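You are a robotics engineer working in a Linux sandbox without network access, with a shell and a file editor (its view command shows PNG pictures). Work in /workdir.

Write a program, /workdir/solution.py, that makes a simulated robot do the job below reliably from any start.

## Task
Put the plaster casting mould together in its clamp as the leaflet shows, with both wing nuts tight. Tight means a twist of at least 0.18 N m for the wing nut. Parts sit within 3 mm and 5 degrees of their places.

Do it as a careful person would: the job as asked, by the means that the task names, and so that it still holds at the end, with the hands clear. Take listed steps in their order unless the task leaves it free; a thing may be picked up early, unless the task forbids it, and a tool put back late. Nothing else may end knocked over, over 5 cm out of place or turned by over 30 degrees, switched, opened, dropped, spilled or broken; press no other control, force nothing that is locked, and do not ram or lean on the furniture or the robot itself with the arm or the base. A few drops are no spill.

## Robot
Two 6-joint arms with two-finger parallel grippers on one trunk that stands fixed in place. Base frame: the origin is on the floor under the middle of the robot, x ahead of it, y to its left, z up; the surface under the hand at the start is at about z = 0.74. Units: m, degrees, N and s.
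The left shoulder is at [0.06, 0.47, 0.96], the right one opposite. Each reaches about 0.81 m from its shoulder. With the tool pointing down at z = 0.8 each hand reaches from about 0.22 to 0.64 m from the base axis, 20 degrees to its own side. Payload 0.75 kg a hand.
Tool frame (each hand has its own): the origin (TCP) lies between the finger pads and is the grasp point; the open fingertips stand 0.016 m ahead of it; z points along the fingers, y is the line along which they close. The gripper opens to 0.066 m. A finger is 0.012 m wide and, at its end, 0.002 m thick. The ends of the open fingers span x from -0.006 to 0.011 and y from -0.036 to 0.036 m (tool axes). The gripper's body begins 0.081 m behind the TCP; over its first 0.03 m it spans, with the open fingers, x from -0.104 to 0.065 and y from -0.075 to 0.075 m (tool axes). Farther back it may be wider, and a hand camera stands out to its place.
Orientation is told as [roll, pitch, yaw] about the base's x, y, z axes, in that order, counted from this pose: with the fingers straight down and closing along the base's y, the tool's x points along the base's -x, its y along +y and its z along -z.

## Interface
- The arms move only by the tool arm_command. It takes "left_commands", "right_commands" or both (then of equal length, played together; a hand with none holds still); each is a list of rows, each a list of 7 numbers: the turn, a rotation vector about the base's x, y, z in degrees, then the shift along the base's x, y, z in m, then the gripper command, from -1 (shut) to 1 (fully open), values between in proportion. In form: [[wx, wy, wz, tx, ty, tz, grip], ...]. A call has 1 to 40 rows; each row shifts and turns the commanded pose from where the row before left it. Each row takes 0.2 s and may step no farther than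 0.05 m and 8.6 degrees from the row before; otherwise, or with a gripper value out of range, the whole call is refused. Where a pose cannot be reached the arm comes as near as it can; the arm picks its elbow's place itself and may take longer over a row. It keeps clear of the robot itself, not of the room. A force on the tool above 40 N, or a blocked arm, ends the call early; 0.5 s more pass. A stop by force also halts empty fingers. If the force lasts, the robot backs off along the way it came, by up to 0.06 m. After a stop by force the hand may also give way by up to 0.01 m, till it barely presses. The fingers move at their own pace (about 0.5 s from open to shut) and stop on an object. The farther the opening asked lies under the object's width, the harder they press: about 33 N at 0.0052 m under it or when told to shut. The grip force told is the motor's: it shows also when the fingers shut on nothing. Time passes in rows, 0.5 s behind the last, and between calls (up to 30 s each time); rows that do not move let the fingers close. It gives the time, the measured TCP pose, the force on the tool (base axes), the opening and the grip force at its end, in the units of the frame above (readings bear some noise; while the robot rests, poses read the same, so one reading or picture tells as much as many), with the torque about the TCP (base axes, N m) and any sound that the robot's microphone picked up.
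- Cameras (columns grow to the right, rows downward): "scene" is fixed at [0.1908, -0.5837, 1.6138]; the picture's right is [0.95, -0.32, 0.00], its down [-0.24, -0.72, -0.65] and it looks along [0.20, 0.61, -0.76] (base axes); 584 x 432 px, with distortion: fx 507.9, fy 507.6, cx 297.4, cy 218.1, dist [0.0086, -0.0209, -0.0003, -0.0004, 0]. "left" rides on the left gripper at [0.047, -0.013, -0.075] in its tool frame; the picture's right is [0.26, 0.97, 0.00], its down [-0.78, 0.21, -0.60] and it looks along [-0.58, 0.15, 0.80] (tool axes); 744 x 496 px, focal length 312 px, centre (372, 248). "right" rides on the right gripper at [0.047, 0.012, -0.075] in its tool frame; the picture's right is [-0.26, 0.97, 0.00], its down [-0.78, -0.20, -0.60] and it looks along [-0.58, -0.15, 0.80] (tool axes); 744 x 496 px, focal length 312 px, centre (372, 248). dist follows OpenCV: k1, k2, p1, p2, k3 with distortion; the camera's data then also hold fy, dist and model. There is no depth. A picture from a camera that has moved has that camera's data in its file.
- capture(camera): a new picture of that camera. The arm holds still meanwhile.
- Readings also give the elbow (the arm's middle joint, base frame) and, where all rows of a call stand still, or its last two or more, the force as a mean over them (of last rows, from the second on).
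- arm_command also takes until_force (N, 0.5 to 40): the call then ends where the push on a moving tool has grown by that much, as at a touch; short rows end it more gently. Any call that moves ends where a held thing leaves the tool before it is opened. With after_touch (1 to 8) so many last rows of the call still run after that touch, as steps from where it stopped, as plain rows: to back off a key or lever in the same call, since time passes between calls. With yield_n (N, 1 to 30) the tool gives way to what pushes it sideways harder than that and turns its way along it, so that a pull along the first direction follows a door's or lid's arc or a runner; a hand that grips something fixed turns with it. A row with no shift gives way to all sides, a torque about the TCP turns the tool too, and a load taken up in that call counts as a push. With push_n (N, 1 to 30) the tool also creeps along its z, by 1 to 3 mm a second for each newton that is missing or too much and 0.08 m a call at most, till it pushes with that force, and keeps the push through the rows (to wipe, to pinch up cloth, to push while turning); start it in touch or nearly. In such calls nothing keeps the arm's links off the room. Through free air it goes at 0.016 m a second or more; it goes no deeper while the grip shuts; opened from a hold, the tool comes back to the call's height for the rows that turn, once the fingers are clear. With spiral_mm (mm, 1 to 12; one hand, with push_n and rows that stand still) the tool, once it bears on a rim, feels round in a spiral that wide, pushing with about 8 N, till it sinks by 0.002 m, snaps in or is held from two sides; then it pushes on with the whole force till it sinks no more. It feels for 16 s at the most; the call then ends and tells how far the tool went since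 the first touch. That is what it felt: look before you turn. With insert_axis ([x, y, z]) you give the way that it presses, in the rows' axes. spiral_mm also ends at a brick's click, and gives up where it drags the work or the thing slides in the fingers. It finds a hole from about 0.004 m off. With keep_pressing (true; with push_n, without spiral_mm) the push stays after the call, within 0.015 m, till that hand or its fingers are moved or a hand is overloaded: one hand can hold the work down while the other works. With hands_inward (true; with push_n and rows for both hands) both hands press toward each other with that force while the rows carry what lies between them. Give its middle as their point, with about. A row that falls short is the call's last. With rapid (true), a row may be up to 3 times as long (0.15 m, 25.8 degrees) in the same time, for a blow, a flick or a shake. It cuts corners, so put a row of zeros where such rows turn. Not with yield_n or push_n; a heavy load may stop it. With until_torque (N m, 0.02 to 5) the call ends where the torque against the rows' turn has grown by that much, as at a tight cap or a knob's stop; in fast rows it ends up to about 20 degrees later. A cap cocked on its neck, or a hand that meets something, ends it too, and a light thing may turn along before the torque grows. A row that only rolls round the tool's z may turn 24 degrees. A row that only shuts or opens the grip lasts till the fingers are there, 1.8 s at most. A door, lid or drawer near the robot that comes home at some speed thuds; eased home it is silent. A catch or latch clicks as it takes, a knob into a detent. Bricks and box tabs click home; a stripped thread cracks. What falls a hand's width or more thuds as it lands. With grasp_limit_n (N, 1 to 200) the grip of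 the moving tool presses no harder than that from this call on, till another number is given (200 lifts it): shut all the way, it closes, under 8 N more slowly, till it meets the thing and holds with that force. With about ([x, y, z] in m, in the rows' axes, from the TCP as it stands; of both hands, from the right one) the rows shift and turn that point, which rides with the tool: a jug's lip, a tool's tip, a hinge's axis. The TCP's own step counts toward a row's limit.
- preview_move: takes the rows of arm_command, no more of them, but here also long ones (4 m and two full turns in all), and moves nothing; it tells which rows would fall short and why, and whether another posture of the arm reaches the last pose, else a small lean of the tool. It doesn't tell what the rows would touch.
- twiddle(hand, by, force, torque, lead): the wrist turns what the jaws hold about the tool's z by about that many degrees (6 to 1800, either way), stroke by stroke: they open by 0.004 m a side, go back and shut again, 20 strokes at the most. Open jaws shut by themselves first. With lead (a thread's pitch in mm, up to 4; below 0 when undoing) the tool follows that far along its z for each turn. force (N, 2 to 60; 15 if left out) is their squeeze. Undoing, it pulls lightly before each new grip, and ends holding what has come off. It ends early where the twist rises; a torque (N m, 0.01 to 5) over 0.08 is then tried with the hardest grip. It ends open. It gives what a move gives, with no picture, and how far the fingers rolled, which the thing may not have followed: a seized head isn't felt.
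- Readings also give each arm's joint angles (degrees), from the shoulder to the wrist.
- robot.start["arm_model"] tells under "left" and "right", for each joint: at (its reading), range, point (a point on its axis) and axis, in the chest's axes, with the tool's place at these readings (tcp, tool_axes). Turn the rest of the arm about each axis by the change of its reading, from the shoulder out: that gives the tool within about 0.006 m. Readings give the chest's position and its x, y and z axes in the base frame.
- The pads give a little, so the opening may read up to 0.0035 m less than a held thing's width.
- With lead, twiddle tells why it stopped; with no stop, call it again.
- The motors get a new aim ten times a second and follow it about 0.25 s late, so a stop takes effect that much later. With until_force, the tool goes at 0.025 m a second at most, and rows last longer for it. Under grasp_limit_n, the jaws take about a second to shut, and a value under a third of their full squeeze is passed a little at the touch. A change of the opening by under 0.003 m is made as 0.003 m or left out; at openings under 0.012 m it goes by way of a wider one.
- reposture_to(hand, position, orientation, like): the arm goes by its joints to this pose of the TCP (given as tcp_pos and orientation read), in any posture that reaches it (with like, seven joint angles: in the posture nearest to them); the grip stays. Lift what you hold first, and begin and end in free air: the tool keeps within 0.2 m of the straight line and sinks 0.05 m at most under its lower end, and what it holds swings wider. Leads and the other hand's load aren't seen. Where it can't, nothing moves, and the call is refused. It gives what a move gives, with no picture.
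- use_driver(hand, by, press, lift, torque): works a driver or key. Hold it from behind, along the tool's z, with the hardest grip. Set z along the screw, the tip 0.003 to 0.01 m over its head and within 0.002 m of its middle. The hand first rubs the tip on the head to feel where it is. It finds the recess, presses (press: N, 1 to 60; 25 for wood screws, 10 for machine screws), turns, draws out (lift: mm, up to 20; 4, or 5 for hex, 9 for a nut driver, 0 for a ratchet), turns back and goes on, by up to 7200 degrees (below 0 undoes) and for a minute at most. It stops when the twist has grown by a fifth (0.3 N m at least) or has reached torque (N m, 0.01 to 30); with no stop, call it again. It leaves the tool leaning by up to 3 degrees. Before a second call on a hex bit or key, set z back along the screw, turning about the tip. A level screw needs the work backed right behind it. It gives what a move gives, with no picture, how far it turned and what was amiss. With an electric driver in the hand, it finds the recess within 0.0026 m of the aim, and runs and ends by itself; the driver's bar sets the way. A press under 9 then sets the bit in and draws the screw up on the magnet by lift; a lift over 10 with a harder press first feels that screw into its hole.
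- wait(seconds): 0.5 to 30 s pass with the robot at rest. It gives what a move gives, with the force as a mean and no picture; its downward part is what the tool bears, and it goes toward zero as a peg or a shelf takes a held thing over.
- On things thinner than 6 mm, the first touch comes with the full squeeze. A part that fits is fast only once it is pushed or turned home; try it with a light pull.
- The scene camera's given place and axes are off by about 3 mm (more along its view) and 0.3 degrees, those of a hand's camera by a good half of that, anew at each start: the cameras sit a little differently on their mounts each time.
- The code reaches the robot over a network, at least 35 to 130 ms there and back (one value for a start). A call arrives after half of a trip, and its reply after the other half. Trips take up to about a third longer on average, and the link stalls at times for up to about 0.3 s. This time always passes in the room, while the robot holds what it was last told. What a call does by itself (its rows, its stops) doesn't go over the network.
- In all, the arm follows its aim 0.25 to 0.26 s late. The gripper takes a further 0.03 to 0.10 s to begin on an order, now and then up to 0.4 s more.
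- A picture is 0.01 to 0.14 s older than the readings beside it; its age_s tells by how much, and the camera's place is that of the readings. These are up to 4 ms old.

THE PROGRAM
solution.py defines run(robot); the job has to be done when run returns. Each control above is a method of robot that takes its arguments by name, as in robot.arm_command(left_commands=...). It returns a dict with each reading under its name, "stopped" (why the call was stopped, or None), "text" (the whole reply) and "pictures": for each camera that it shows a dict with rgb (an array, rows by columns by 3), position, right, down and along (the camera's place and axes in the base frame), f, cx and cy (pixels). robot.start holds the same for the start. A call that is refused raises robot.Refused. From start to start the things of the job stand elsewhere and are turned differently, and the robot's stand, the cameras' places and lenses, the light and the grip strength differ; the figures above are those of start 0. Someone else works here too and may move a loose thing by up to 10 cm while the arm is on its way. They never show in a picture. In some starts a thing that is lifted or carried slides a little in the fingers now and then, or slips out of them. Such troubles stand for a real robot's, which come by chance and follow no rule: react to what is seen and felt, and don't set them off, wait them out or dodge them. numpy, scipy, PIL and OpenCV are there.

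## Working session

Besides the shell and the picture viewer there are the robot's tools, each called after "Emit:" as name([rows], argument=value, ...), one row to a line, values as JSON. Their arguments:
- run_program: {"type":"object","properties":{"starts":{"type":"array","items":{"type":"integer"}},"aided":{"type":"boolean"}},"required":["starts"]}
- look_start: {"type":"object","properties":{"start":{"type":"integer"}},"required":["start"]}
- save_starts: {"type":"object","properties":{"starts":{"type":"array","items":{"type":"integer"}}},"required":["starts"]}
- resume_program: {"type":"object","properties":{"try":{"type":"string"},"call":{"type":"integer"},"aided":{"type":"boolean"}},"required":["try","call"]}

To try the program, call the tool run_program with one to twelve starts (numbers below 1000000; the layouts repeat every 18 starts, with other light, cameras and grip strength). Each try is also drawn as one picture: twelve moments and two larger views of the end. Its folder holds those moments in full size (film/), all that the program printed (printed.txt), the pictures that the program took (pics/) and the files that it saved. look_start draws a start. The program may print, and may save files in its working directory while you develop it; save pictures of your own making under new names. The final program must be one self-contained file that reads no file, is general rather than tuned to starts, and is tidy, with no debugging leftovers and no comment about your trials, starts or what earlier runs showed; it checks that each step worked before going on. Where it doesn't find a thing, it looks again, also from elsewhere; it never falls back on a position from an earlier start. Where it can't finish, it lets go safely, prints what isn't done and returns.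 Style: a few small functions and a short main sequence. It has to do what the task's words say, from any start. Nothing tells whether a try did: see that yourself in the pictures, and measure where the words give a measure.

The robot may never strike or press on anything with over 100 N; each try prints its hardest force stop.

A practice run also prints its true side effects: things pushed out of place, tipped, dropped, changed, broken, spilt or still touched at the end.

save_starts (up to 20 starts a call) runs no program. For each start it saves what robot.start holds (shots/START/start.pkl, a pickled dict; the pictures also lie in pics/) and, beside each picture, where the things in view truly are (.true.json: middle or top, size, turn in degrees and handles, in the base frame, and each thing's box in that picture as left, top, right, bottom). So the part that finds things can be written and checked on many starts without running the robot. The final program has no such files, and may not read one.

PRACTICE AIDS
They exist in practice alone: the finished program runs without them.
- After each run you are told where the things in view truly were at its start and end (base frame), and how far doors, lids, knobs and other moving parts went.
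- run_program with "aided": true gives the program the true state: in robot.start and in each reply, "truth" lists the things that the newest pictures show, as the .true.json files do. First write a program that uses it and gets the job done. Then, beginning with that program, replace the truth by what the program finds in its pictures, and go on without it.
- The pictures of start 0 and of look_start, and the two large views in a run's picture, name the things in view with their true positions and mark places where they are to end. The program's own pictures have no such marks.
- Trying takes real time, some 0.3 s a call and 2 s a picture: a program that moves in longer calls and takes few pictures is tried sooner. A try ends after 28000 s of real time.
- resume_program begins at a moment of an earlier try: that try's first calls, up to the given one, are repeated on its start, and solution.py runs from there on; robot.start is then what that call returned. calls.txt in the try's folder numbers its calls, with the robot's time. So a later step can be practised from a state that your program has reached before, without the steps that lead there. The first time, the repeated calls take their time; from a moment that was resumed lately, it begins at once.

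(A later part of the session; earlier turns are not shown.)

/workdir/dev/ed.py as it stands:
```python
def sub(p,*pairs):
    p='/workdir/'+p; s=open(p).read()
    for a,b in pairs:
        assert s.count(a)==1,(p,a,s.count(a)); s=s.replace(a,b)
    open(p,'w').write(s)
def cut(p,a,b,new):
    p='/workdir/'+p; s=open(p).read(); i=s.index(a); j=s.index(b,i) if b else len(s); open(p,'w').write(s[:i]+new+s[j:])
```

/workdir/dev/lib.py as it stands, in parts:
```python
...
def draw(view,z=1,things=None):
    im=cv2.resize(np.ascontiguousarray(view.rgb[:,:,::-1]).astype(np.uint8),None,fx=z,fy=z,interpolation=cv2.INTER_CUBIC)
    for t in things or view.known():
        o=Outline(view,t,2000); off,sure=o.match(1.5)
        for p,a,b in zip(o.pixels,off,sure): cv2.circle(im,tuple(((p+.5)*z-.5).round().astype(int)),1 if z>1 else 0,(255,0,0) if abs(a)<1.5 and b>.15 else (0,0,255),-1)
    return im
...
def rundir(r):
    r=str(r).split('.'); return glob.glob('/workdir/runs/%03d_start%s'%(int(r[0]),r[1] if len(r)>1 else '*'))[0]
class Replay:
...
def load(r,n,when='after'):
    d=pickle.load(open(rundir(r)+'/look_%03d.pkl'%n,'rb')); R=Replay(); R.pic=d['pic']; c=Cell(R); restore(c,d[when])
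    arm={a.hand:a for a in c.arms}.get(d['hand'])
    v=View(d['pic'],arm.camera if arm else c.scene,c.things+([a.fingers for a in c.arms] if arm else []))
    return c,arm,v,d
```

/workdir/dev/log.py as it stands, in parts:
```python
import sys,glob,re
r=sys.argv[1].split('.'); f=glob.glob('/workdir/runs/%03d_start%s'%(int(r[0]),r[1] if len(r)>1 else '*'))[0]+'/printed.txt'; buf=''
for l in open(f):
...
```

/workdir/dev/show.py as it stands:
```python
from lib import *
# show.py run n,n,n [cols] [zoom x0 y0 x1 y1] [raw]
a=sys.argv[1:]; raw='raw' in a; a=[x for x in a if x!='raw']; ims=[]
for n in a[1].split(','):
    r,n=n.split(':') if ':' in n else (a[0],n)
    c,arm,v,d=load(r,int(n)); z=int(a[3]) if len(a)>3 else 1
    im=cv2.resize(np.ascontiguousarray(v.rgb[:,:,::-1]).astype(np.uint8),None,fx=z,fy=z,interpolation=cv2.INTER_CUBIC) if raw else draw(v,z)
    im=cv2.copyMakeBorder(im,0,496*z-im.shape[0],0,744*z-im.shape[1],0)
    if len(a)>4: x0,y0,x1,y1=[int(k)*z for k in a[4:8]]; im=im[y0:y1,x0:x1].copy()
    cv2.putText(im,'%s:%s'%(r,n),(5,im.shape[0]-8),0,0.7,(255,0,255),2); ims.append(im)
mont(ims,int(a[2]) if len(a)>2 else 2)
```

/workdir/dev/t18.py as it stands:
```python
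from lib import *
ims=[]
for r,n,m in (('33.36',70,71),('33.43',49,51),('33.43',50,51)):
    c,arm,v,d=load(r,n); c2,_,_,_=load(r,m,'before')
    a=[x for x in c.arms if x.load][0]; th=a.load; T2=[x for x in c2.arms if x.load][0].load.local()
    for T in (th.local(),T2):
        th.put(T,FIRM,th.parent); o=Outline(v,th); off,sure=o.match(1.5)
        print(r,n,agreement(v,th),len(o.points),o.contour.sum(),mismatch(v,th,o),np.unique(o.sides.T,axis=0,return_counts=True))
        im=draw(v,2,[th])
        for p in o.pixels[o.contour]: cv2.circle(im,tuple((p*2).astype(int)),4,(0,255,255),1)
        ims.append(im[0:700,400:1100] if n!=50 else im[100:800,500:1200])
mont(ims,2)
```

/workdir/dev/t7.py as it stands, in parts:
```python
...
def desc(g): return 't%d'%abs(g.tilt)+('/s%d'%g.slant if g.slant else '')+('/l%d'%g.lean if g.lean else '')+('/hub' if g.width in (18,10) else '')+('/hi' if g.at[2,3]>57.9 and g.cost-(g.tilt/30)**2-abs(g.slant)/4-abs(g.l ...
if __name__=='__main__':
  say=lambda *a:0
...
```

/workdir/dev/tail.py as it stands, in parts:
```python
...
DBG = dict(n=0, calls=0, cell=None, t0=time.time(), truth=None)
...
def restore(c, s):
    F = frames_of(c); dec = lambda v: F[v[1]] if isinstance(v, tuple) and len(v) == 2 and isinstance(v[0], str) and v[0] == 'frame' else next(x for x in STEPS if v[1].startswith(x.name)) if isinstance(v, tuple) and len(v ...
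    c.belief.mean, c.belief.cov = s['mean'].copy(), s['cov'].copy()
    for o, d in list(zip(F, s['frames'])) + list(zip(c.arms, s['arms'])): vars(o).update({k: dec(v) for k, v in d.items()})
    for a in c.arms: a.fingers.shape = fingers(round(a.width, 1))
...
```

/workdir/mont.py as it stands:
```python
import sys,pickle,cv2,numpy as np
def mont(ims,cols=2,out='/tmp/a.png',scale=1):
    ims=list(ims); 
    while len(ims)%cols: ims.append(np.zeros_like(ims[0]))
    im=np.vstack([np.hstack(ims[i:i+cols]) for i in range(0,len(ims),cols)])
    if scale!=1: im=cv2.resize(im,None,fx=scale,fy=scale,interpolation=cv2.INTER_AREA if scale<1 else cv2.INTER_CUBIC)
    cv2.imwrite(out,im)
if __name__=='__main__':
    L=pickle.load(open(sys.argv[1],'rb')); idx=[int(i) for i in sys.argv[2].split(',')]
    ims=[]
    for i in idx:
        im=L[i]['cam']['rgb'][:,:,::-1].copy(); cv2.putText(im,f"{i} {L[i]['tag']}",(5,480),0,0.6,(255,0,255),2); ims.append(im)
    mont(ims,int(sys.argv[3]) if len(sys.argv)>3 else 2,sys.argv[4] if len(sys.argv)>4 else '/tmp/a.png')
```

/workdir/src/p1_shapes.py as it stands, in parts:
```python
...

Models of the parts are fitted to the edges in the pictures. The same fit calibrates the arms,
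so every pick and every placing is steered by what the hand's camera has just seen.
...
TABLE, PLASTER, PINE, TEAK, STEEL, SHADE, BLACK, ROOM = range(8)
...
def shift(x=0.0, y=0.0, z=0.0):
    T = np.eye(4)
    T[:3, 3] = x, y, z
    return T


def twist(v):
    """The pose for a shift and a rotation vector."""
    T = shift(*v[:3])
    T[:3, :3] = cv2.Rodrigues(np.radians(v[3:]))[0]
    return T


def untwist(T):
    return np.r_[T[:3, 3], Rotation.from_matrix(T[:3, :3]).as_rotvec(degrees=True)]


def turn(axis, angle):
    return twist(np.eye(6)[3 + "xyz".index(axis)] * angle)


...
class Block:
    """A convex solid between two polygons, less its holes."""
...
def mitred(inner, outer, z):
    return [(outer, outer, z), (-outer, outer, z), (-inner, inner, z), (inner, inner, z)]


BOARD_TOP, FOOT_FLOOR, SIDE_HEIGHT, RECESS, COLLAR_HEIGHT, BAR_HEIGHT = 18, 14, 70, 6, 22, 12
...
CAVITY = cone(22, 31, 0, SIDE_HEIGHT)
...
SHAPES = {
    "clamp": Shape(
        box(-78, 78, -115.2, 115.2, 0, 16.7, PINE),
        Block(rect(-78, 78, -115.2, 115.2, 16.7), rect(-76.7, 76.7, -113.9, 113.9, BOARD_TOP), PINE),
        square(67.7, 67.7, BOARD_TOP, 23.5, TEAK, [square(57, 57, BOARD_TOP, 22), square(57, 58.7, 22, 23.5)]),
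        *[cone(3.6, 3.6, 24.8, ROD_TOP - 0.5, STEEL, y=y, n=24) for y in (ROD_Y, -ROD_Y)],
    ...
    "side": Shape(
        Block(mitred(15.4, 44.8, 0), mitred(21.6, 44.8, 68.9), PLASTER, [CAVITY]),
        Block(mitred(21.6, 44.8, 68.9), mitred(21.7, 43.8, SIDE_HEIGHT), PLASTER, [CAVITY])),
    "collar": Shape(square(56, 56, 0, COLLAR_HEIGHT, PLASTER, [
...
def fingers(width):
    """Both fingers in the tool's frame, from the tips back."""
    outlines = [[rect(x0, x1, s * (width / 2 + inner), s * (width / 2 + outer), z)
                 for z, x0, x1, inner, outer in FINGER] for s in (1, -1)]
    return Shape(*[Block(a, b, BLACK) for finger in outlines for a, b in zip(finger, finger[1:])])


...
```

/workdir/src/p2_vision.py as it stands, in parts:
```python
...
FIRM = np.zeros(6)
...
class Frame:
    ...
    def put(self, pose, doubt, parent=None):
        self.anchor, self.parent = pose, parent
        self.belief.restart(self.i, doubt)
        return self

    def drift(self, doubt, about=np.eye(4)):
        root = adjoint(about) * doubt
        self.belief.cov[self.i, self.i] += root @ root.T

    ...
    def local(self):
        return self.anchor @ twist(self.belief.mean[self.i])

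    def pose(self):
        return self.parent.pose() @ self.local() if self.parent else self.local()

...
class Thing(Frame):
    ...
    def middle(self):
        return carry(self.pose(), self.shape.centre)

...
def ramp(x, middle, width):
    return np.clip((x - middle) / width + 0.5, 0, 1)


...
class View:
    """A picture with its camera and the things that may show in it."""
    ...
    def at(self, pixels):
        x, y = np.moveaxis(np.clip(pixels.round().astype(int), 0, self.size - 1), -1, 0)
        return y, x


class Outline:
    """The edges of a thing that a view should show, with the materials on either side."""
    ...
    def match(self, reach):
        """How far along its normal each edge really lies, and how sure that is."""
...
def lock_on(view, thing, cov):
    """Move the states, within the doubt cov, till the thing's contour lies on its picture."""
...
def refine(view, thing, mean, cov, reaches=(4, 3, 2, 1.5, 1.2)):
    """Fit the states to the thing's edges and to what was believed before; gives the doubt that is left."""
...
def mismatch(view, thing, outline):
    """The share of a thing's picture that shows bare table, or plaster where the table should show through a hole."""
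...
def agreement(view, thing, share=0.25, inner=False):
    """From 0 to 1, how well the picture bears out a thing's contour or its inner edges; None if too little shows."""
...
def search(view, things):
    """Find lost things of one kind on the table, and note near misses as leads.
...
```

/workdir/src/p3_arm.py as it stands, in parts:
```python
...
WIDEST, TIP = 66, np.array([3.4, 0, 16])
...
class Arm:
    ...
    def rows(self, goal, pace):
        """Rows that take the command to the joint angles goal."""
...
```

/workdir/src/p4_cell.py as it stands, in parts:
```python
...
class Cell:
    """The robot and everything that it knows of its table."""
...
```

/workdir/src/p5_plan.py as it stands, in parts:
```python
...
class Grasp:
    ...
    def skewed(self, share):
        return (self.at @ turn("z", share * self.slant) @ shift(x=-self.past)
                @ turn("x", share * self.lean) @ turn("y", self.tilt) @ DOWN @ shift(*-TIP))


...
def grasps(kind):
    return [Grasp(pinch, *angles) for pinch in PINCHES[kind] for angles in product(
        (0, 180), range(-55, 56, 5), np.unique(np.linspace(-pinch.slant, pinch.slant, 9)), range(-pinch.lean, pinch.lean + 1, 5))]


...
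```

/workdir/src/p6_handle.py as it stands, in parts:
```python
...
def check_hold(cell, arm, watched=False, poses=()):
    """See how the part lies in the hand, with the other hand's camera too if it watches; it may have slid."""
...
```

View /tmp/a.png

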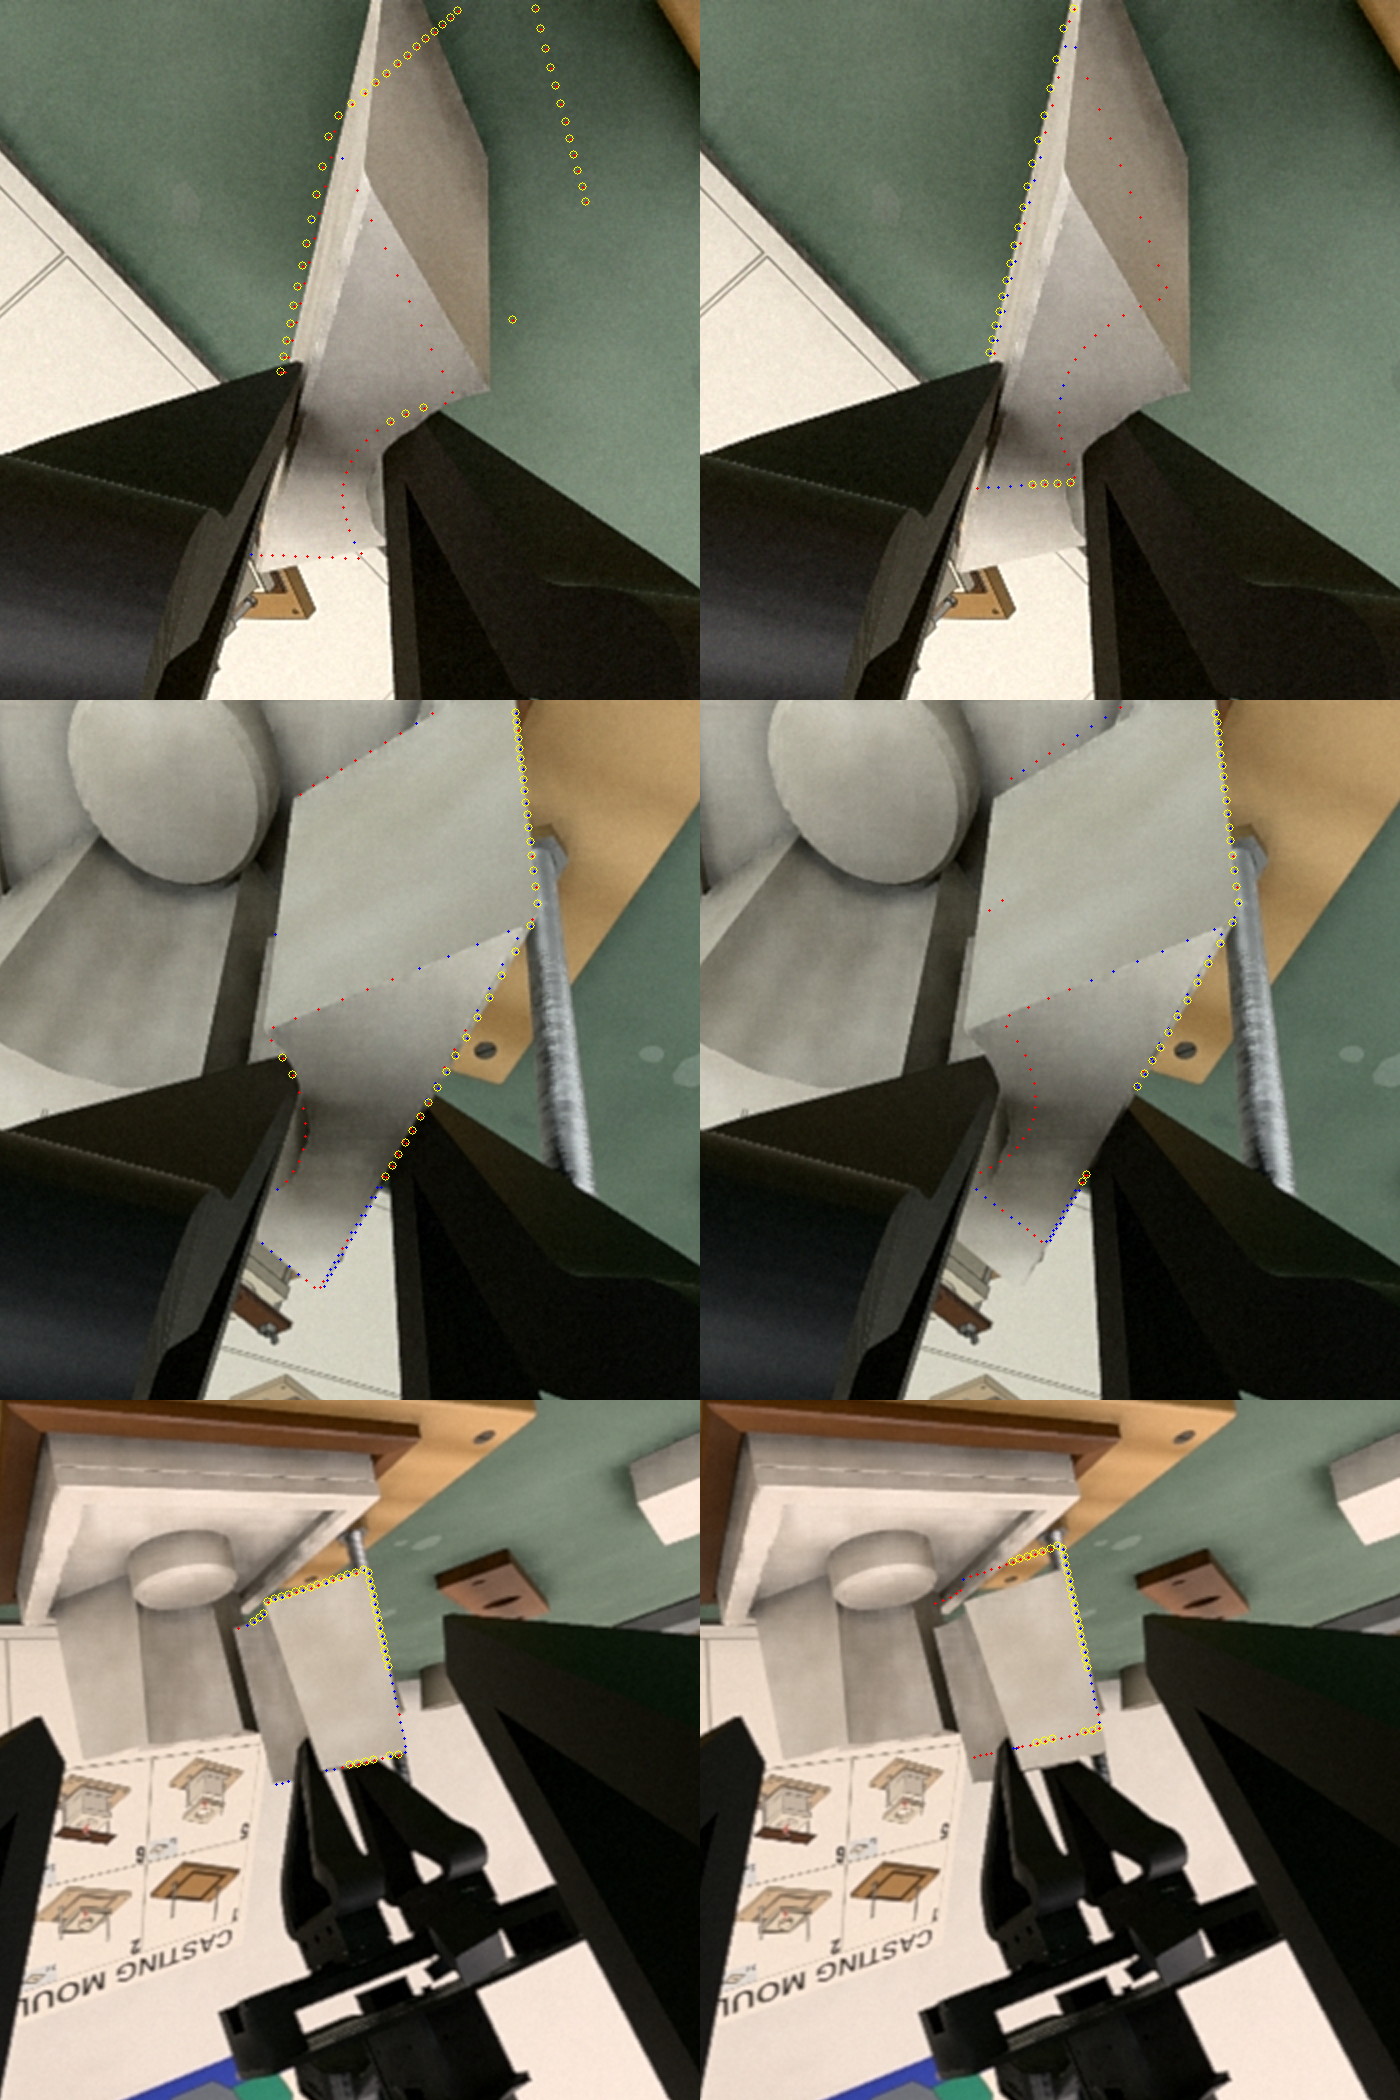

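```bash
cd /workdir/dev; cp -r ../src ../old/src_033; cat > /tmp/p.py <<'E'
from ed import *
sub('src/p1_shapes.py',('''        Block(mitred(15.4, 44.8, 0), mitred(21.6, 44.8, 68.9), PLASTER, [CAVITY]),
        Block(mitred(21.6, 44.8, 68.9), mitred(21.7, 43.8, SIDE_HEIGHT), PLASTER, [CAVITY])),''',
'''        Block(mitred(15.56, 44.8, 0), mitred(21.83, 44.8, 68.9), PLASTER, [CAVITY]),
        Block(mitred(21.83, 44.8, 68.9), mitred(21.93, 43.8, SIDE_HEIGHT), PLASTER, [CAVITY])),'''))
E
PYTHONPATH=. python /tmp/p.py; python t18.py | grep -v '^ '
cat > replay.py <<'E'
# replay.py part/parts RUN[.START[:first look]]...   replays held sequences
from lib import *
import re
def segments(d):
    segs=[]; cur=None; looks=[]
    for l in open(d+'/printed.txt'):
        m=re.match(r'\[(\d+) (\d+)s\] +(\S+) *(.*)',l)
        if not m:
            if l.startswith('Trying') and 'slipped' in l: cur=None
            continue
        if m[3]=='look': looks.append((int(m[4].split()[0]),m[4].split()[1]))
        elif m[3]=='held':
            if cur is None: cur=dict(groups=[],old=[],desc=''); segs.append(cur); g=looks[-1:]
            else: g=looks[-2:] if len(looks)>1 and looks[-1][1]!=cur['groups'][0][0][1] else looks[-1:]
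            cur['groups'].append(g); looks=[]; e=re.search(r'err \[(.*?)\]',l); cur['old'].append(np.array(e[1].split(),float) if e else np.full(3,np.nan))
        elif m[3]=='PICK' and cur: cur['desc']=' '.join(m[4].split()[:6])
        elif m[3]=='PLACED': cur=None
    return segs
class Feed(Replay):
    def capture(s,camera):
        d=s.queue.pop(0); s.d=d; DBG['pic']=d['pic']
        for a,b,f in zip(s.c.arms,d['before']['arms'],d['before']['frames'][11::4]):
            a.linkage.q=f['q']; a.width=b['width']; a.fingers.shape=fingers(round(a.width,1))
        return {'pictures':{camera:d['pic']}}
Cell.look=_look
def play(d,seg,hook=None):
    rd=lambda n:pickle.load(open(d+'/look_%03d.pkl'%n,'rb'))
    R=Feed(); c=R.c=Cell(R); restore(c,rd(seg['groups'][0][0][0])['before']); a=[x for x in c.arms if x.load][0]; th=a.load; out=[]
    g=min(grasps(th.kind),key=lambda g:norm((g.pose@th.local()-np.eye(4))*[30,30,30,1]))
    for k,grp in enumerate(seg['groups']):
        R.queue=[rd(n) for n,_ in grp]
        if k: check_hold(c,a,len(grp)>1)
        else: first_hold(c,a,g)
        tr=[np.array(x['centre'])*1000-[0,0,740]-th.middle() for x in R.d['truth'] or [] if th.kind in x['name']]
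        out.append((-min(tr,key=norm) if tr else np.full(3,np.nan),th.score or 0,untwist(th.local()@g.pose)))
        if hook: hook(c,a,grp)
    return out
if 'first_hold' not in globals():
    def first_hold(c,a,g): check_hold(c,a,poses=[] if g.firm else [inv(g.skewed(s)) for s in (0.5,0)])
if __name__=='__main__':
    k,n=map(int,sys.argv[1].split('/')); jobs=[]
    for r in sys.argv[2:]:
        r,_,first=r.partition(':'); p=r.split('.')
        for d in sorted(glob.glob('/workdir/runs/%03d_start%s'%(int(p[0]),p[1] if len(p)>1 else '*'))):
            jobs+=[(d,s) for s in segments(d) if (not first or str(s['groups'][0][0][0]) in first.split(',')) and os.environ.get('KIND','') in s['desc']]
    for d,s in jobs[k::n]:
        t0=time.time(); out=play(d,s); f=lambda v:' '.join('%.0f'%x for x in v); E=np.array([o[0] for o in out]); O=np.array(s['old'])
        print('%s:%d %s | z old %s | new %s | xy old %.0f new %.0f | sc %s | %.0fs'%(d.split('/')[-1].replace('_start','.')[1:],s['groups'][0][0][0],s['desc'].replace(' s0','').replace(' l0',''),f(O[:,2]),f(E[:,2]),norm(O[:,:2],axis=1).max(),norm(E[:,:2],axis=1).max(),f([100*o[1] for o in out]),time.time()-t0),flush=True)
E
(python replay.py 0/2 33.36:70 33.43:48,79 33.52:66,70,76,25 33.39:10 25.21:10 25.22 & python replay.py 1/2 33.36:70 33.43:48,79 33.52:66,70,76,25 33.39:10 25.21:10 25.22; wait) 2>&1
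```

```text
33.36 70 0.016950607198020017 136 81 0.29177352075297464 (array([[0, 1],
33.36 70 0.05600297264516711 128 72 0.33700708127489276 (array([[0, 1],
33.43 49 0.6946701407432556 183 51 0.0 (array([[0, 1],
33.43 49 1.0 165 42 0.0 (array([[0, 1],
33.43 50 0.6795962452888489 104 40 0.001515458212859595 (array([[0, 1],
33.43 50 0.594912052154541 108 29 0.007759974553034856 (array([[1, 0],
Traceback (most recent call last):
  File "/workdir/dev/replay.py", line 25, in <module>
    Cell.look=_look
              ^^^^^
NameError: name '_look' is not defined. Did you mean: 'Block'?
Traceback (most recent call last):
  File "/workdir/dev/replay.py", line 25, in <module>
    Cell.look=_look
              ^^^^^
NameError: name '_look' is not defined. Did you mean: 'Block'?
```

```bash
cd /workdir/dev; sed -i 's/^Cell.look=_look/import lib; Cell.look=lib._look/' replay.py; cat > rp.sh <<'E'
#!/bin/bash
cd /workdir/dev; (python replay.py 0/2 "$@" & python replay.py 1/2 "$@"; wait) 2>&1 | sort
E
chmod +x rp.sh; ./rp.sh 33.36:70 33.43:48,79 33.52:66,70,76,25 33.39:10 25.21:10 25.22
```

```text
                                       ~~^^^^^^^^^^^^^^^^^^^^^^^^
                            ~~~~^^^^^^^^^^^^^^^^^^^^^^^^^^^
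                            ~~~~^^^^^^^^^^^^^^^^^^^^^^^^^^^
                        ~~~~^^^^^
                        ~~~~^^^^^
             ~~^^^
    R.queue=[rd(n) for n,_ in grp]
    R=Feed(); c=R.c=Cell(R); restore(c,rd(seg['groups'][0][0][0])['before']); a=[x for x in c.arms if x.load][0]; th=a.load; out=[]
    rd=lambda n:pickle.load(open(d+'/look_%03d.pkl'%n,'rb'))
    rd=lambda n:pickle.load(open(d+'/look_%03d.pkl'%n,'rb'))
    t0=time.time(); out=play(d,s); f=lambda v:' '.join('%.0f'%x for x in v); E=np.array([o[0] for o in out]); O=np.array(s['old'])
    t0=time.time(); out=play(d,s); f=lambda v:' '.join('%.0f'%x for x in v); E=np.array([o[0] for o in out]); O=np.array(s['old'])
  File "/workdir/dev/replay.py", line 27, in <lambda>
  File "/workdir/dev/replay.py", line 27, in <lambda>
  File "/workdir/dev/replay.py", line 28, in play
  File "/workdir/dev/replay.py", line 31, in play
  File "/workdir/dev/replay.py", line 47, in <module>
  File "/workdir/dev/replay.py", line 47, in <module>
25.22:10 nut left t-40 l5 w4 | z old 0 1 1 | new -0 1 1 | xy old 7 new 6 | sc 86 84 77 | 5s
25.22:16 foot left t5 w42 | z old -0 0 0 -0 0 | new -0 0 0 -0 0 | xy old 4 new 4 | sc 87 79 77 97 95 | 6s
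25.22:40 side left t10 w15 | z old 0 0 1 -4 | new 0 0 1 0 | xy old 4 new 3 | sc 90 84 95 77 | 12s
33.36:70 side left t-20 l-20 w16 | z old -13 -12 -25 | new 0 2 2 | xy old 10 new 2 | sc 91 93 93 | 4s
33.39:10 foot left t45 w42 | z old 0 0 1 0 0 -0 -1 -0 0 | new 0 0 1 0 0 -1 -1 -0 0 | xy old 4 new 4 | sc 86 71 60 64 72 60 61 66 96 | 50s
33.43:48 side left t-20 w16 | z old 0 -11 -12 -11 -11 -11 -11 -11 -8 -8 -7 -18 -18 -18 | new 1 -11 -11 -10 -10 -9 -10 -13 -14 -13 -13 -12 -13 -13 | xy old 7 new 5 | sc 98 77 65 53 65 60 78 87 81 63 67 88 68 71 | 44s
33.43:79 side left t-35 w16 | z old -1 -0 0 1 1 1 1 1 1 -0 | new -7 -9 -10 -9 -10 -10 -10 -9 -9 -9 | xy old 7 new 8 | sc 71 29 27 21 21 27 26 20 21 18 | 21s
33.52:25 foot left t5 w42 | z old 0 -0 0 0 0 -1 -0 0 -0 | new 0 -0 0 1 0 -1 -0 0 -0 | xy old 3 new 3 | sc 86 64 66 68 74 52 64 65 79 | 50s
33.52:66 side left t5 w16 | z old 2 | new 3 | xy old 4 new 0 | sc 79 | 3s
33.52:70 side right t-55 w16 | z old -2 -0 0 | new -1 -2 -1 | xy old 8 new 9 | sc 51 75 36 | 6s
33.52:76 side left t15 w16 | z old 0 1 1 -0 -1 | new -0 1 1 -0 -0 | xy old 3 new 3 | sc 82 54 68 55 56 | 17s
FileNotFoundError: [Errno 2] No such file or directory: '/workdir/runs/025_start22/look_032.pkl'
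FileNotFoundError: [Errno 2] No such file or directory: '/workdir/runs/025_start22/look_060.pkl'
Traceback (most recent call last):
Traceback (most recent call last):
```

```bash
cd /workdir/dev; ls ../runs/025_start22/look* | wc -l; ls ../runs/033_start37/look* | wc -l; ls ../runs/033_start37/look* | tail -1; df -h /workdir | tail -1; python show.py 33.43 77,78,79,80,81,82 2
```

```text
47
193
../runs/033_start37/look_193.pkl
/dev/vda        252G  6.5G   75G   8% /
```

View /tmp/a.png

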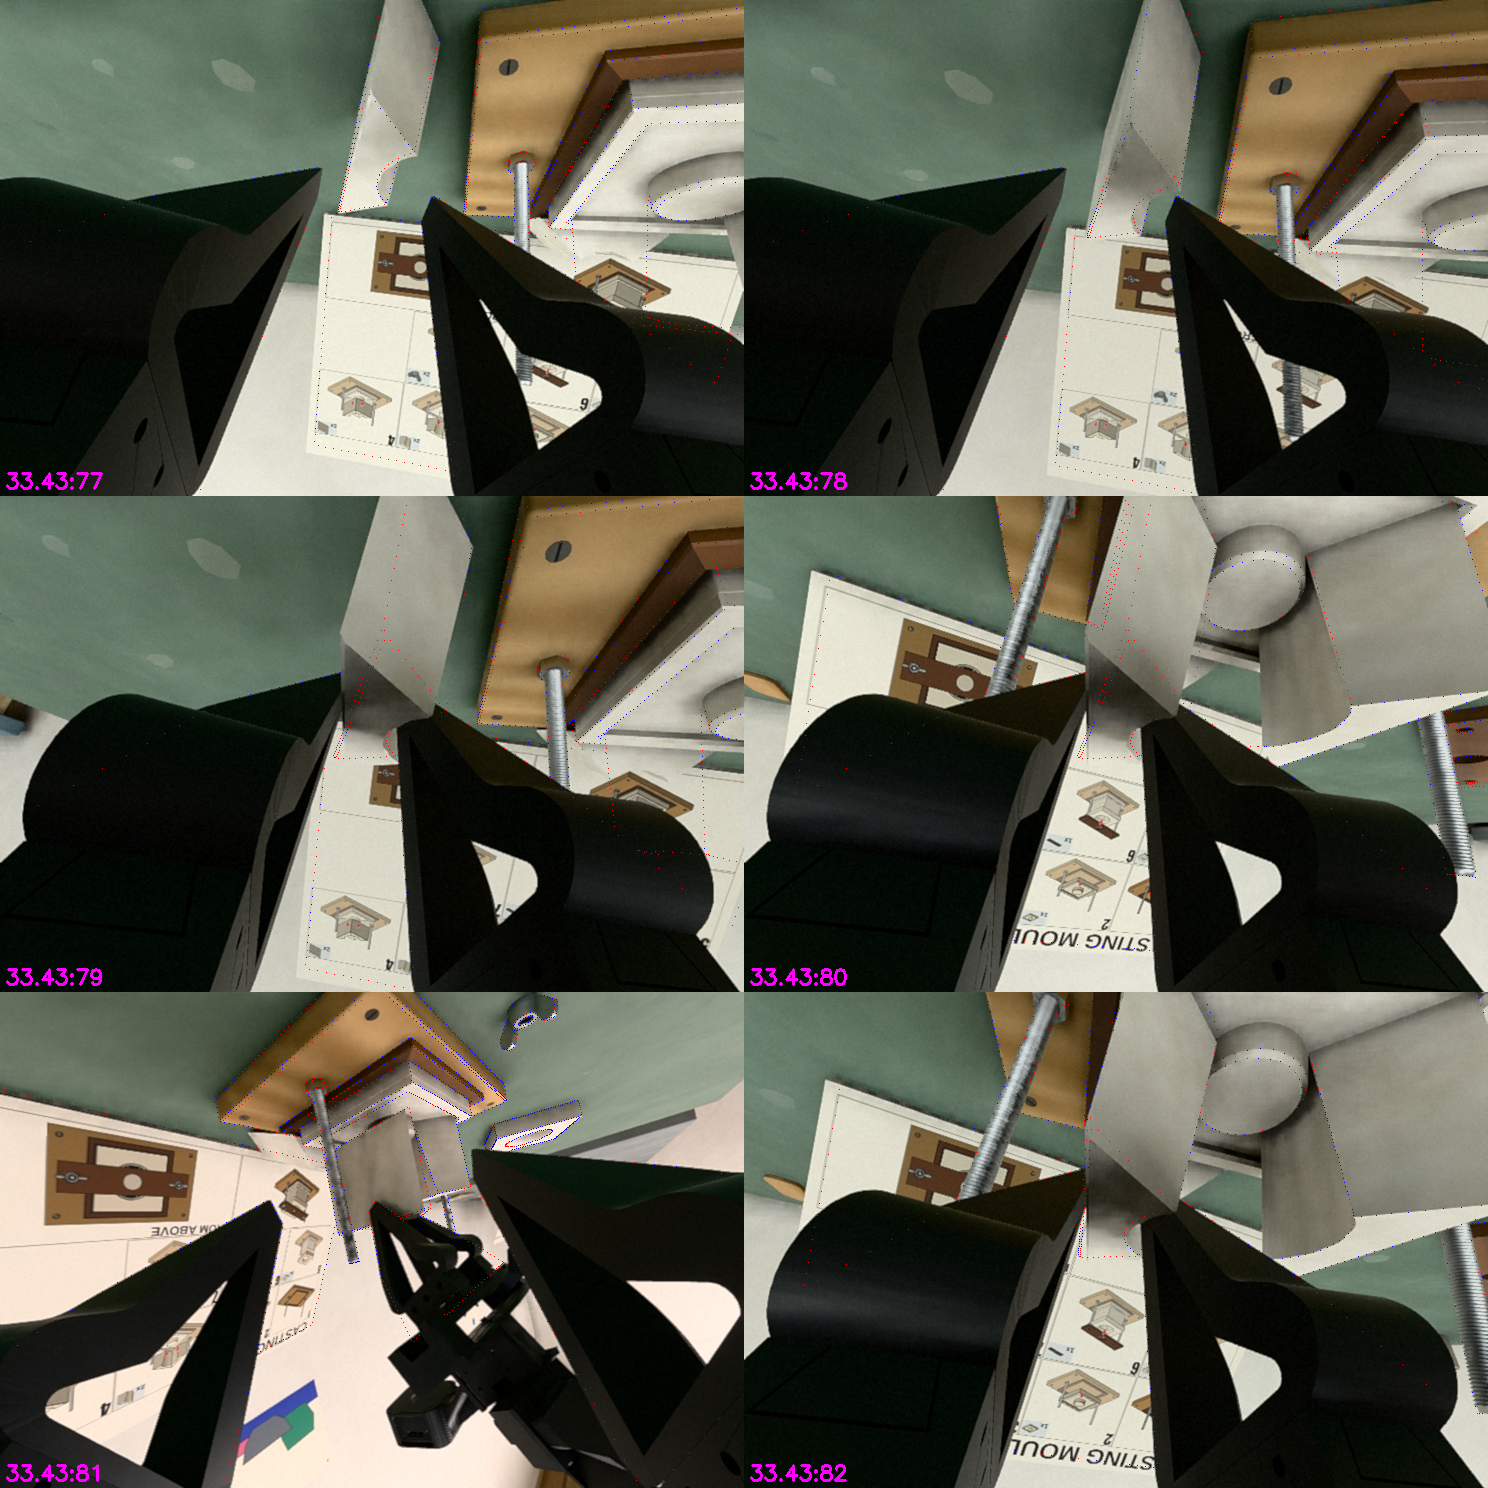

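```bash
cd /workdir/dev; for d in ../runs/02[45]_* ../runs/033_*; do echo -n "$(basename $d):$(ls $d/look* 2>/dev/null| wc -l)/$(grep -c ' look ' $d/printed.txt) "; done; echo; cat > feat.py <<'E'
from replay import *
k,n=map(int,sys.argv[1].split('/')); jobs=[]
for d in sorted(glob.glob('/workdir/runs/02[45]_*')+glob.glob('/workdir/runs/033_*')):
    for s in segments(d):
        for j,g in enumerate(s['groups']):
            if j in (0,1,len(s['groups'])-1) and all(os.path.exists(d+'/look_%03d.pkl'%m) for m,_ in g): jobs.append((d,s['desc'],j,g))
rnd=np.random.default_rng(1); jobs=[jobs[i] for i in rnd.permutation(len(jobs))]
print(len(jobs)); out=[]; t0=time.time()
for d,desc,j,g in jobs[k::n]:
    if time.time()-t0>float(sys.argv[2]): break
    D=[pickle.load(open(d+'/look_%03d.pkl'%m,'rb')) for m,_ in g]
    c=Cell(Replay()); restore(c,D[-1]['after']); a=[x for x in c.arms if x.load][0]; th=a.load; B=c.belief
    arms={x.hand:x for x in c.arms}; views=[View(x['pic'],arms[x['hand']].camera,c.things+[y.fingers for y in c.arms]) for x in D]
    tr=[x for x in D[-1]['truth'] or [] if th.kind in x['name']]
    if not tr: continue
    tr=min(tr,key=lambda x:norm(np.array(x['centre'])*1000-[0,0,740]-th.middle())); C=np.array(tr['centre'])*1000-[0,0,740]
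    if norm(C-th.middle())>30: continue
    tool=a.tool.pose(); T0=inv(tool)@shift(z=C[2]-th.middle()[2])@th.pose() if abs(C[2]-th.middle()[2])>3 else th.local()
    ft=inv(T0)@shift(*TIP); mean,cov=B.mean.copy(),B.cov.copy(); rows=[]
    for way,ang in [(0,0),(0,5),(0,-5),(-4,0),(4,0),(-8,-4),(8,4),(-8,4),(8,-4),(-12,0),(12,0)]:
        B.mean,B.cov=mean.copy(),cov.copy(); th.put(shift(*(TIP-way*tool[2,:3]))@turn('y',ang)@inv(ft),FIRM,a.tool); th.drift(np.array([2,1,2,1.5,3,1.5]),ft)
        for v in views:
            m=B.mean.copy(); lock_on(v,th,B.cov); B.cov=refine(v,th,m,B.cov)
        F=[]
        for v in views:
            o=Outline(v,th)
            if not len(o.points): F.append(None); continue
            off,sure=o.match(1.5)
            dark=np.array([v.stuff[(*v.at(o.pixels+s*o.normals),BLACK)]>0.5 for s in (-3,3)]); clear=~dark.all(0)&~(dark&(o.sides==TABLE)).any(0)
            F.append(dict(off=off,sure=sure,clear=clear,len=o.lengths,sides=o.sides,contour=o.contour,mis=mismatch(v,th,o),ag=agreement(v,th),scale=v.focal[0]/norm(th.middle()-v.camera.pose()[:3,3])))
        rows.append(dict(F=F,err=th.middle()-C,tilt=np.degrees(np.arccos(th.pose()[2,2]))-tr['tilt'],local=th.local(),start=(way,ang)))
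    out.append(dict(d=d,desc=desc,j=j,g=g,kind=th.kind,rows=rows,r=th.shape.radius))
pickle.dump(out,open('/tmp/feat%d.pkl'%k,'wb')); print(len(out))
E
(python feat.py 0/2 540 & python feat.py 1/2 540; wait) 2>&1 | tail
```

```text
024_start19:8/8 024_start21:28/28 024_start22:27/27 024_start24:23/23 024_start25:6/6 024_start26:18/18 024_start28:182/221 024_start29:136/167 024_start30:13/13 024_start32:19/19 024_start33:151/188 024_start34:5/5 025_start19:72/184 025_start21:123/234 025_start22:47/82 025_start24:65/183 025_start25:94/155 025_start30:65/182 025_start32:73/181 025_start34:64/148 033_start36:127/127 033_start37:193/193 033_start38:173/173 033_start39:175/175 033_start40:193/193 033_start41:171/171 033_start43:174/174 033_start52:86/86 
497
209
497
222
```

```bash
cd /workdir/dev; cat > feat2.py <<'E'
from lib import *
G=pickle.load(open('/tmp/feat0.pkl','rb'))+pickle.load(open('/tmp/feat1.pkl','rb'))
def loss(r): return max(abs(r['err'][2])/3.0,abs(r['tilt'])/4)
def test(name,f,show=False):
    bad={}; L=[]
    for g in G:
        ls=np.array([loss(r) for r in g['rows']])
        if ls.min()>1: continue
        s=np.array([sum(f(F,g) for F in r['F'] if F) for r in g['rows']]); i=s.argmax(); good=s[ls<=1].max(); wrong=s[ls>1.5].max(initial=-1e9)
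        if ls[i]>1.3:
            bad[g['kind']]=bad.get(g['kind'],0)+1; L.append(ls[i])
            if show: print('   ',g['d'][-10:],g['g'],g['desc'][:28],'err',g['rows'][i]['err'].round(1),'tilt %.1f'%g['rows'][i]['tilt'],'s %.1f good %.1f'%(s[i],good))
    print(name,sum(bad.values()),bad,'gross',(np.array(L)>2).sum())
def ev(cc,ci,sat,km,tol=1,clear=True,wi=1):
    def f(F,g):
        hit=np.minimum(1,F['sure']/sat)*np.exp(-0.5*(F['off']/(tol*(0.6+0.3*F['scale'])))**2)
        return (F['len']*np.where(F['contour'],hit-cc,wi*(hit-ci)))[F['clear'] if clear else slice(None)].sum()-km*F['mis']*g['r']
    return f
if __name__=='__main__':
    print(len(G),sum(min(map(loss,g['rows']))<=1 for g in G),{k:sum(g['kind']==k for g in G) for k in SHAPES})
    test('old',lambda F,g:F['ag'] or 0)
    for cc,ci in ((0,0),(.2,.1),(.3,.2),(.5,.2),(.5,.4)):
        for sat in (.25,.5,.8):
            for km in (0,10): test((cc,ci,sat,km),ev(cc,ci,sat,km))
E
python feat2.py
```

```text
431 422 {'clamp': 0, 'leaflet': 0, 'foot': 66, 'side': 258, 'collar': 20, 'bar': 29, 'nut': 58}
old 9 {'side': 7, 'nut': 2} gross 5
(0, 0, 0.25, 0) 4 {'side': 3, 'nut': 1} gross 1
(0, 0, 0.25, 10) 4 {'side': 3, 'nut': 1} gross 1
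(0, 0, 0.5, 0) 7 {'side': 5, 'nut': 2} gross 1
(0, 0, 0.5, 10) 5 {'side': 3, 'nut': 2} gross 1
(0, 0, 0.8, 0) 7 {'side': 5, 'nut': 2} gross 1
(0, 0, 0.8, 10) 7 {'side': 5, 'nut': 2} gross 1
(0.2, 0.1, 0.25, 0) 5 {'side': 4, 'nut': 1} gross 2
(0.2, 0.1, 0.25, 10) 4 {'side': 3, 'nut': 1} gross 1
(0.2, 0.1, 0.5, 0) 5 {'side': 3, 'nut': 2} gross 1
(0.2, 0.1, 0.5, 10) 5 {'side': 3, 'nut': 2} gross 1
(0.2, 0.1, 0.8, 0) 7 {'side': 5, 'nut': 2} gross 2
(0.2, 0.1, 0.8, 10) 5 {'side': 3, 'nut': 2} gross 2
(0.3, 0.2, 0.25, 0) 5 {'side': 4, 'nut': 1} gross 2
(0.3, 0.2, 0.25, 10) 4 {'side': 3, 'nut': 1} gross 1
(0.3, 0.2, 0.5, 0) 5 {'side': 3, 'nut': 2} gross 1
(0.3, 0.2, 0.5, 10) 5 {'side': 3, 'nut': 2} gross 1
(0.3, 0.2, 0.8, 0) 6 {'side': 5, 'nut': 1} gross 2
(0.3, 0.2, 0.8, 10) 4 {'side': 3, 'nut': 1} gross 2
(0.5, 0.2, 0.25, 0) 6 {'side': 5, 'nut': 1} gross 2
(0.5, 0.2, 0.25, 10) 4 {'side': 3, 'nut': 1} gross 1
(0.5, 0.2, 0.5, 0) 5 {'side': 4, 'nut': 1} gross 2
(0.5, 0.2, 0.5, 10) 4 {'side': 3, 'nut': 1} gross 1
(0.5, 0.2, 0.8, 0) 5 {'side': 4, 'nut': 1} gross 2
(0.5, 0.2, 0.8, 10) 4 {'side': 3, 'nut': 1} gross 1
(0.5, 0.4, 0.25, 0) 5 {'side': 4, 'nut': 1} gross 2
(0.5, 0.4, 0.25, 10) 4 {'side': 3, 'nut': 1} gross 0
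(0.5, 0.4, 0.5, 0) 6 {'side': 4, 'nut': 2} gross 3
(0.5, 0.4, 0.5, 10) 6 {'side': 4, 'nut': 2} gross 3
(0.5, 0.4, 0.8, 0) 9 {'side': 6, 'nut': 3} gross 4
(0.5, 0.4, 0.8, 10) 6 {'side': 3, 'nut': 3} gross 4
```

```bash
cd /workdir/dev; cat > feat3.py <<'E'
from feat2 import *
test('old',lambda F,g:F['ag'] or 0,True)
test('new',ev(.3,.3,.25,10),True)
def frac(w):
    def f(F,g):
        hit=ramp(F['sure'],.15,.2)*(np.abs(F['off'])<1+.5*F['scale']); k=F['clear']; wt=np.where(F['contour'],1,w)*k
        return (hit*wt).sum()/(wt.sum()+10)*np.clip(1.12-3*F['mis'],0,1)
    return f
for w in (.5,1): test(('frac',w),frac(w),True)
def simple(c):
    def f(F,g):
        hit=ramp(F['sure'],.15,.2)*(np.abs(F['off'])<1+.5*F['scale'])
        return (F['len']*(hit-c))[F['clear']].sum()-10*F['mis']*g['r']
    return f
for c in (0,.2,.4,.5): test(('simple',c),simple(c),c==.4)
E
python feat3.py
```

```text
    25_start34 [(65, 'right')] side right t-55 s0 l0 w15 err [-2.6  7.3 -7.4] tilt 2.8 s 0.8 good 0.6
    33_start40 [(145, 'left')] nut left t-30 s6 l0 w4 err [2.7 1.1 0.9] tilt -5.9 s 0.8 good 0.6
    33_start40 [(143, 'left')] nut left t-30 s6 l0 w4 err [-0.4  6.7  1.4] tilt 5.8 s 1.0 good 0.9
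    25_start34 [(39, 'left'), (40, 'right')] side left t-40 s0 l0 w15 err [0.6 2.6 8.3] tilt 0.3 s 1.1 good 1.0
    33_start39 [(62, 'right'), (63, 'left')] side right t-15 s0 l0 w16 err [ 3.4  0.7 -4.9] tilt -0.0 s 1.3 good 1.3
    25_start24 [(55, 'right'), (56, 'left')] side right t45 s0 l0 w15 err [ 3.3  3.  -6.9] tilt -1.9 s 1.5 good 1.3
    33_start41 [(57, 'right'), (58, 'left')] side right t15 s0 l0 w16 err [-4.2  6.9 -6.3] tilt 8.4 s 0.8 good 0.8
    33_start41 [(44, 'left'), (45, 'right')] side left t-10 s0 l0 w16 err [-1.4  6.7 -5. ] tilt 2.5 s 1.2 good 1.1
    24_start29 [(68, 'right')] side right t-15 s0 l0 w15 err [ 2.5  2.8 10.2] tilt 2.5 s 0.8 good 0.7
old 9 {'side': 7, 'nut': 2} gross 5
    25_start32 [(70, 'left'), (71, 'right')] side left t0 s0 l0 w15 err [ 7.6 -2.1  5.9] tilt 3.5 s 186.3 good 137.8
    33_start40 [(145, 'left')] nut left t-30 s6 l0 w4 err [3.  1.2 0.7] tilt -5.9 s 13.1 good 7.9
    24_start28 [(12, 'left')] side left t-45 s0 l0 w15 err [ 6.2 -1.4  8.5] tilt -0.9 s 8.4 good -12.1
    25_start25 [(68, 'left')] side left t-40 s0 l0 w15 err [ 0.1 -6.8  4.7] tilt 0.8 s 13.0 good 6.8
new 4 {'side': 3, 'nut': 1} gross 1
    33_start43 [(79, 'left')] side left t-35 s0 l0 w16 err [-2.4 -6.5  5.3] tilt 3.8 s 0.4 good 0.4
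    33_start40 [(145, 'left')] nut left t-30 s6 l0 w4 err [3.  1.2 0.7] tilt -5.9 s 0.5 good 0.4
    33_start40 [(143, 'left')] nut left t-30 s6 l0 w4 err [-0.4  6.7  1.4] tilt 5.8 s 0.6 good 0.6
    25_start34 [(39, 'left'), (40, 'right')] side left t-40 s0 l0 w15 err [0.4 2.1 4.6] tilt 1.5 s 0.9 good 0.9
    24_start28 [(12, 'left')] side left t-45 s0 l0 w15 err [ 4.4 -1.3  0.9] tilt 5.3 s 0.4 good 0.2
    25_start25 [(68, 'left')] side left t-40 s0 l0 w15 err [-0.2 -7.   7.2] tilt 1.7 s 0.4 good 0.3
    33_start41 [(44, 'left'), (45, 'right')] side left t-10 s0 l0 w16 err [-1.4  6.7 -5. ] tilt 2.5 s 1.0 good 0.9
('frac', 0.5) 7 {'side': 5, 'nut': 2} gross 1
    33_start43 [(79, 'left')] side left t-35 s0 l0 w16 err [-2.4 -6.5  5.3] tilt 3.8 s 0.3 good 0.3
    25_start32 [(57, 'right')] side right t-15 s0 l0 w15 err [ 7.  -2.   4.3] tilt 1.1 s 0.7 good 0.7
    33_start40 [(145, 'left')] nut left t-30 s6 l0 w4 err [3.  1.2 0.7] tilt -5.9 s 0.5 good 0.4
    33_start40 [(143, 'left')] nut left t-30 s6 l0 w4 err [-0.4  6.7  1.4] tilt 5.8 s 0.6 good 0.6
    24_start28 [(12, 'left')] side left t-45 s0 l0 w15 err [ 4.4 -1.3  0.9] tilt 5.3 s 0.4 good 0.2
    25_start25 [(68, 'left')] side left t-40 s0 l0 w15 err [-0.2 -7.   7.2] tilt 1.7 s 0.4 good 0.3
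    33_start41 [(44, 'left'), (45, 'right')] side left t-10 s0 l0 w16 err [-1.4  6.7 -5. ] tilt 2.5 s 1.0 good 1.0
('frac', 1) 7 {'side': 5, 'nut': 2} gross 1
('simple', 0) 5 {'side': 3, 'nut': 2} gross 2
('simple', 0.2) 5 {'side': 3, 'nut': 2} gross 1
    33_start43 [(79, 'left')] side left t-35 s0 l0 w16 err [-2.4 -6.5  5.3] tilt 3.8 s 2.6 good -3.1
    33_start40 [(145, 'left')] nut left t-30 s6 l0 w4 err [3.  1.2 0.7] tilt -5.9 s 11.8 good 4.8
    24_start28 [(12, 'left')] side left t-45 s0 l0 w15 err [ 6.2 -1.4  8.5] tilt -0.9 s -1.9 good -27.5
    25_start25 [(68, 'left')] side left t-40 s0 l0 w15 err [ 0.1 -6.8  4.7] tilt 0.8 s -2.3 good -16.5
('simple', 0.4) 4 {'side': 3, 'nut': 1} gross 1
('simple', 0.5) 5 {'side': 4, 'nut': 1} gross 0
```

```bash
cd /workdir/dev; cat > t19.py <<'E'
from lib import *
def evidence(view,thing):
    o=Outline(view,thing); off,sure=o.match(1.5)
    if not len(off): return 0
    dark=np.array([view.stuff[(*view.at(o.pixels+s*o.normals),BLACK)]>0.5 for s in (-3,3)]); clear=~dark.all(0)&~(dark&(o.sides==TABLE)).any(0)
    tol=1+0.5*view.focal[0]/norm(thing.middle()-view.camera.pose()[:3,3])
    return (o.lengths*(ramp(sure,.15,.2)*(np.abs(off)<tol)-.4))[clear].sum()-10*mismatch(view,thing,o)*thing.shape.radius
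ims=[]; rnd=np.random.default_rng(0)
for r,n in (('33.43',79),('24.28',12),('25.25',68),('33.52',70),('25.32',70),('25.34',65)):
    c,a,v,d=load(r,n); th=a.load; B=c.belief; mean,cov=B.mean.copy(),B.cov.copy(); T0=th.local(); ft=inv(T0)@shift(*TIP); res=[]
    for k in range(40):
        B.mean,B.cov=mean.copy(),cov.copy(); th.put(shift(*TIP)@twist(rnd.normal(size=6)*[3,1,4,4,5,6]*(k>0))@inv(ft),FIRM,a.tool); th.drift(np.array([2,1,2,2,3,2.5]),ft)
        m=B.mean.copy(); lock_on(v,th,B.cov); refine(v,th,m,B.cov); res.append((evidence(v,th),th.anchor,B.mean.copy(),th.local()))
    res.sort(key=lambda x:-x[0]); _,th.anchor,B.mean,_=res[0]
    tr=[np.array(x['centre'])*1000-[0,0,740]-th.middle() for x in d['truth'] or [] if th.kind in x['name']]
    g=min(grasps(th.kind),key=lambda g:norm((g.pose@T0-np.eye(4))*[30,30,30,1]))
    print(r,n,[round(x[0]) for x in res[:12]],'move',untwist(shift(*-TIP)@res[0][3]@ft).round(1),'vs nominal',untwist(shift(*-TIP)@res[0][3]@g.skewed(0)@shift(*TIP)).round(1),'err',-min(tr,key=norm),agreement(v,th),a.width)
    ims.append(draw(v,2,[th])[0:700,450:1150])
mont(ims,3)
E
python t19.py
```

```text
33.43 79 [52, 50, 50, 45, 3, 0, 0, -2, -3, -3, -6, -6] move [-1.8 -0.7 -2.1 -6.3  0.1 -5. ] vs nominal [-0.7  0.3 -1.1 -6.8  0.1 -4.4] err [-2.2 -4.   2.4] 0.7796860337257385 17.5
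24.28 12 [33, 30, 16, 15, 5, 5, 3, 3, -2, -4, -5, -10] move [-2.7 -0.7 -1.1  8.2  2.6  5.4] vs nominal [-2.3 -0.3 -0.9  8.   2.9  5. ] err [ 5.5 -0.8  2.5] 0.6666666865348816 18.0
25.25 68 [41, 39, 39, 38, 36, 30, 28, 27, 26, 23, 22, 18] move [ 0.   0.  -3.3 -5.2 -0.1 -3.6] vs nominal [ 1.5 -0.7 -3.7 -5.3  0.2 -3.6] err [-3.2 -4.4  1.3] 0.6028980612754822 17.2
33.52 70 [38, 38, 37, 34, 31, 30, 23, 23, 21, 21, 20, 19] move [ 3.5  1.8 -6.1  4.4  0.5  3.2] vs nominal [ 4.7  2.9 -6.9  3.6  0.6  3.8] err [-4.3  5.8 -1. ] 0.6480517387390137 18.0
25.32 70 [79, 75, 70, 70, 69, 41, 40, 39, 34, 34, 29, 28] move [ 0.5  0.2  3.  -0.1  1.8 -0.1] vs nominal [-1.   0.6  3.7  2.9  4.6 -0.9] err [ 8.1  0.2 -4.1] 0.6690706610679626 16.400000000000002
25.34 65 [48, 46, 46, 42, 41, 41, 38, 38, 31, 29, 24, 24] move [ 1.5  0.6 -1.7  7.4  2.9  5. ] vs nominal [ 2.  -0.2 -1.9  7.3  2.9  4.8] err [ 0.5  1.4 -0. ] 0.8686133623123169 17.9
```

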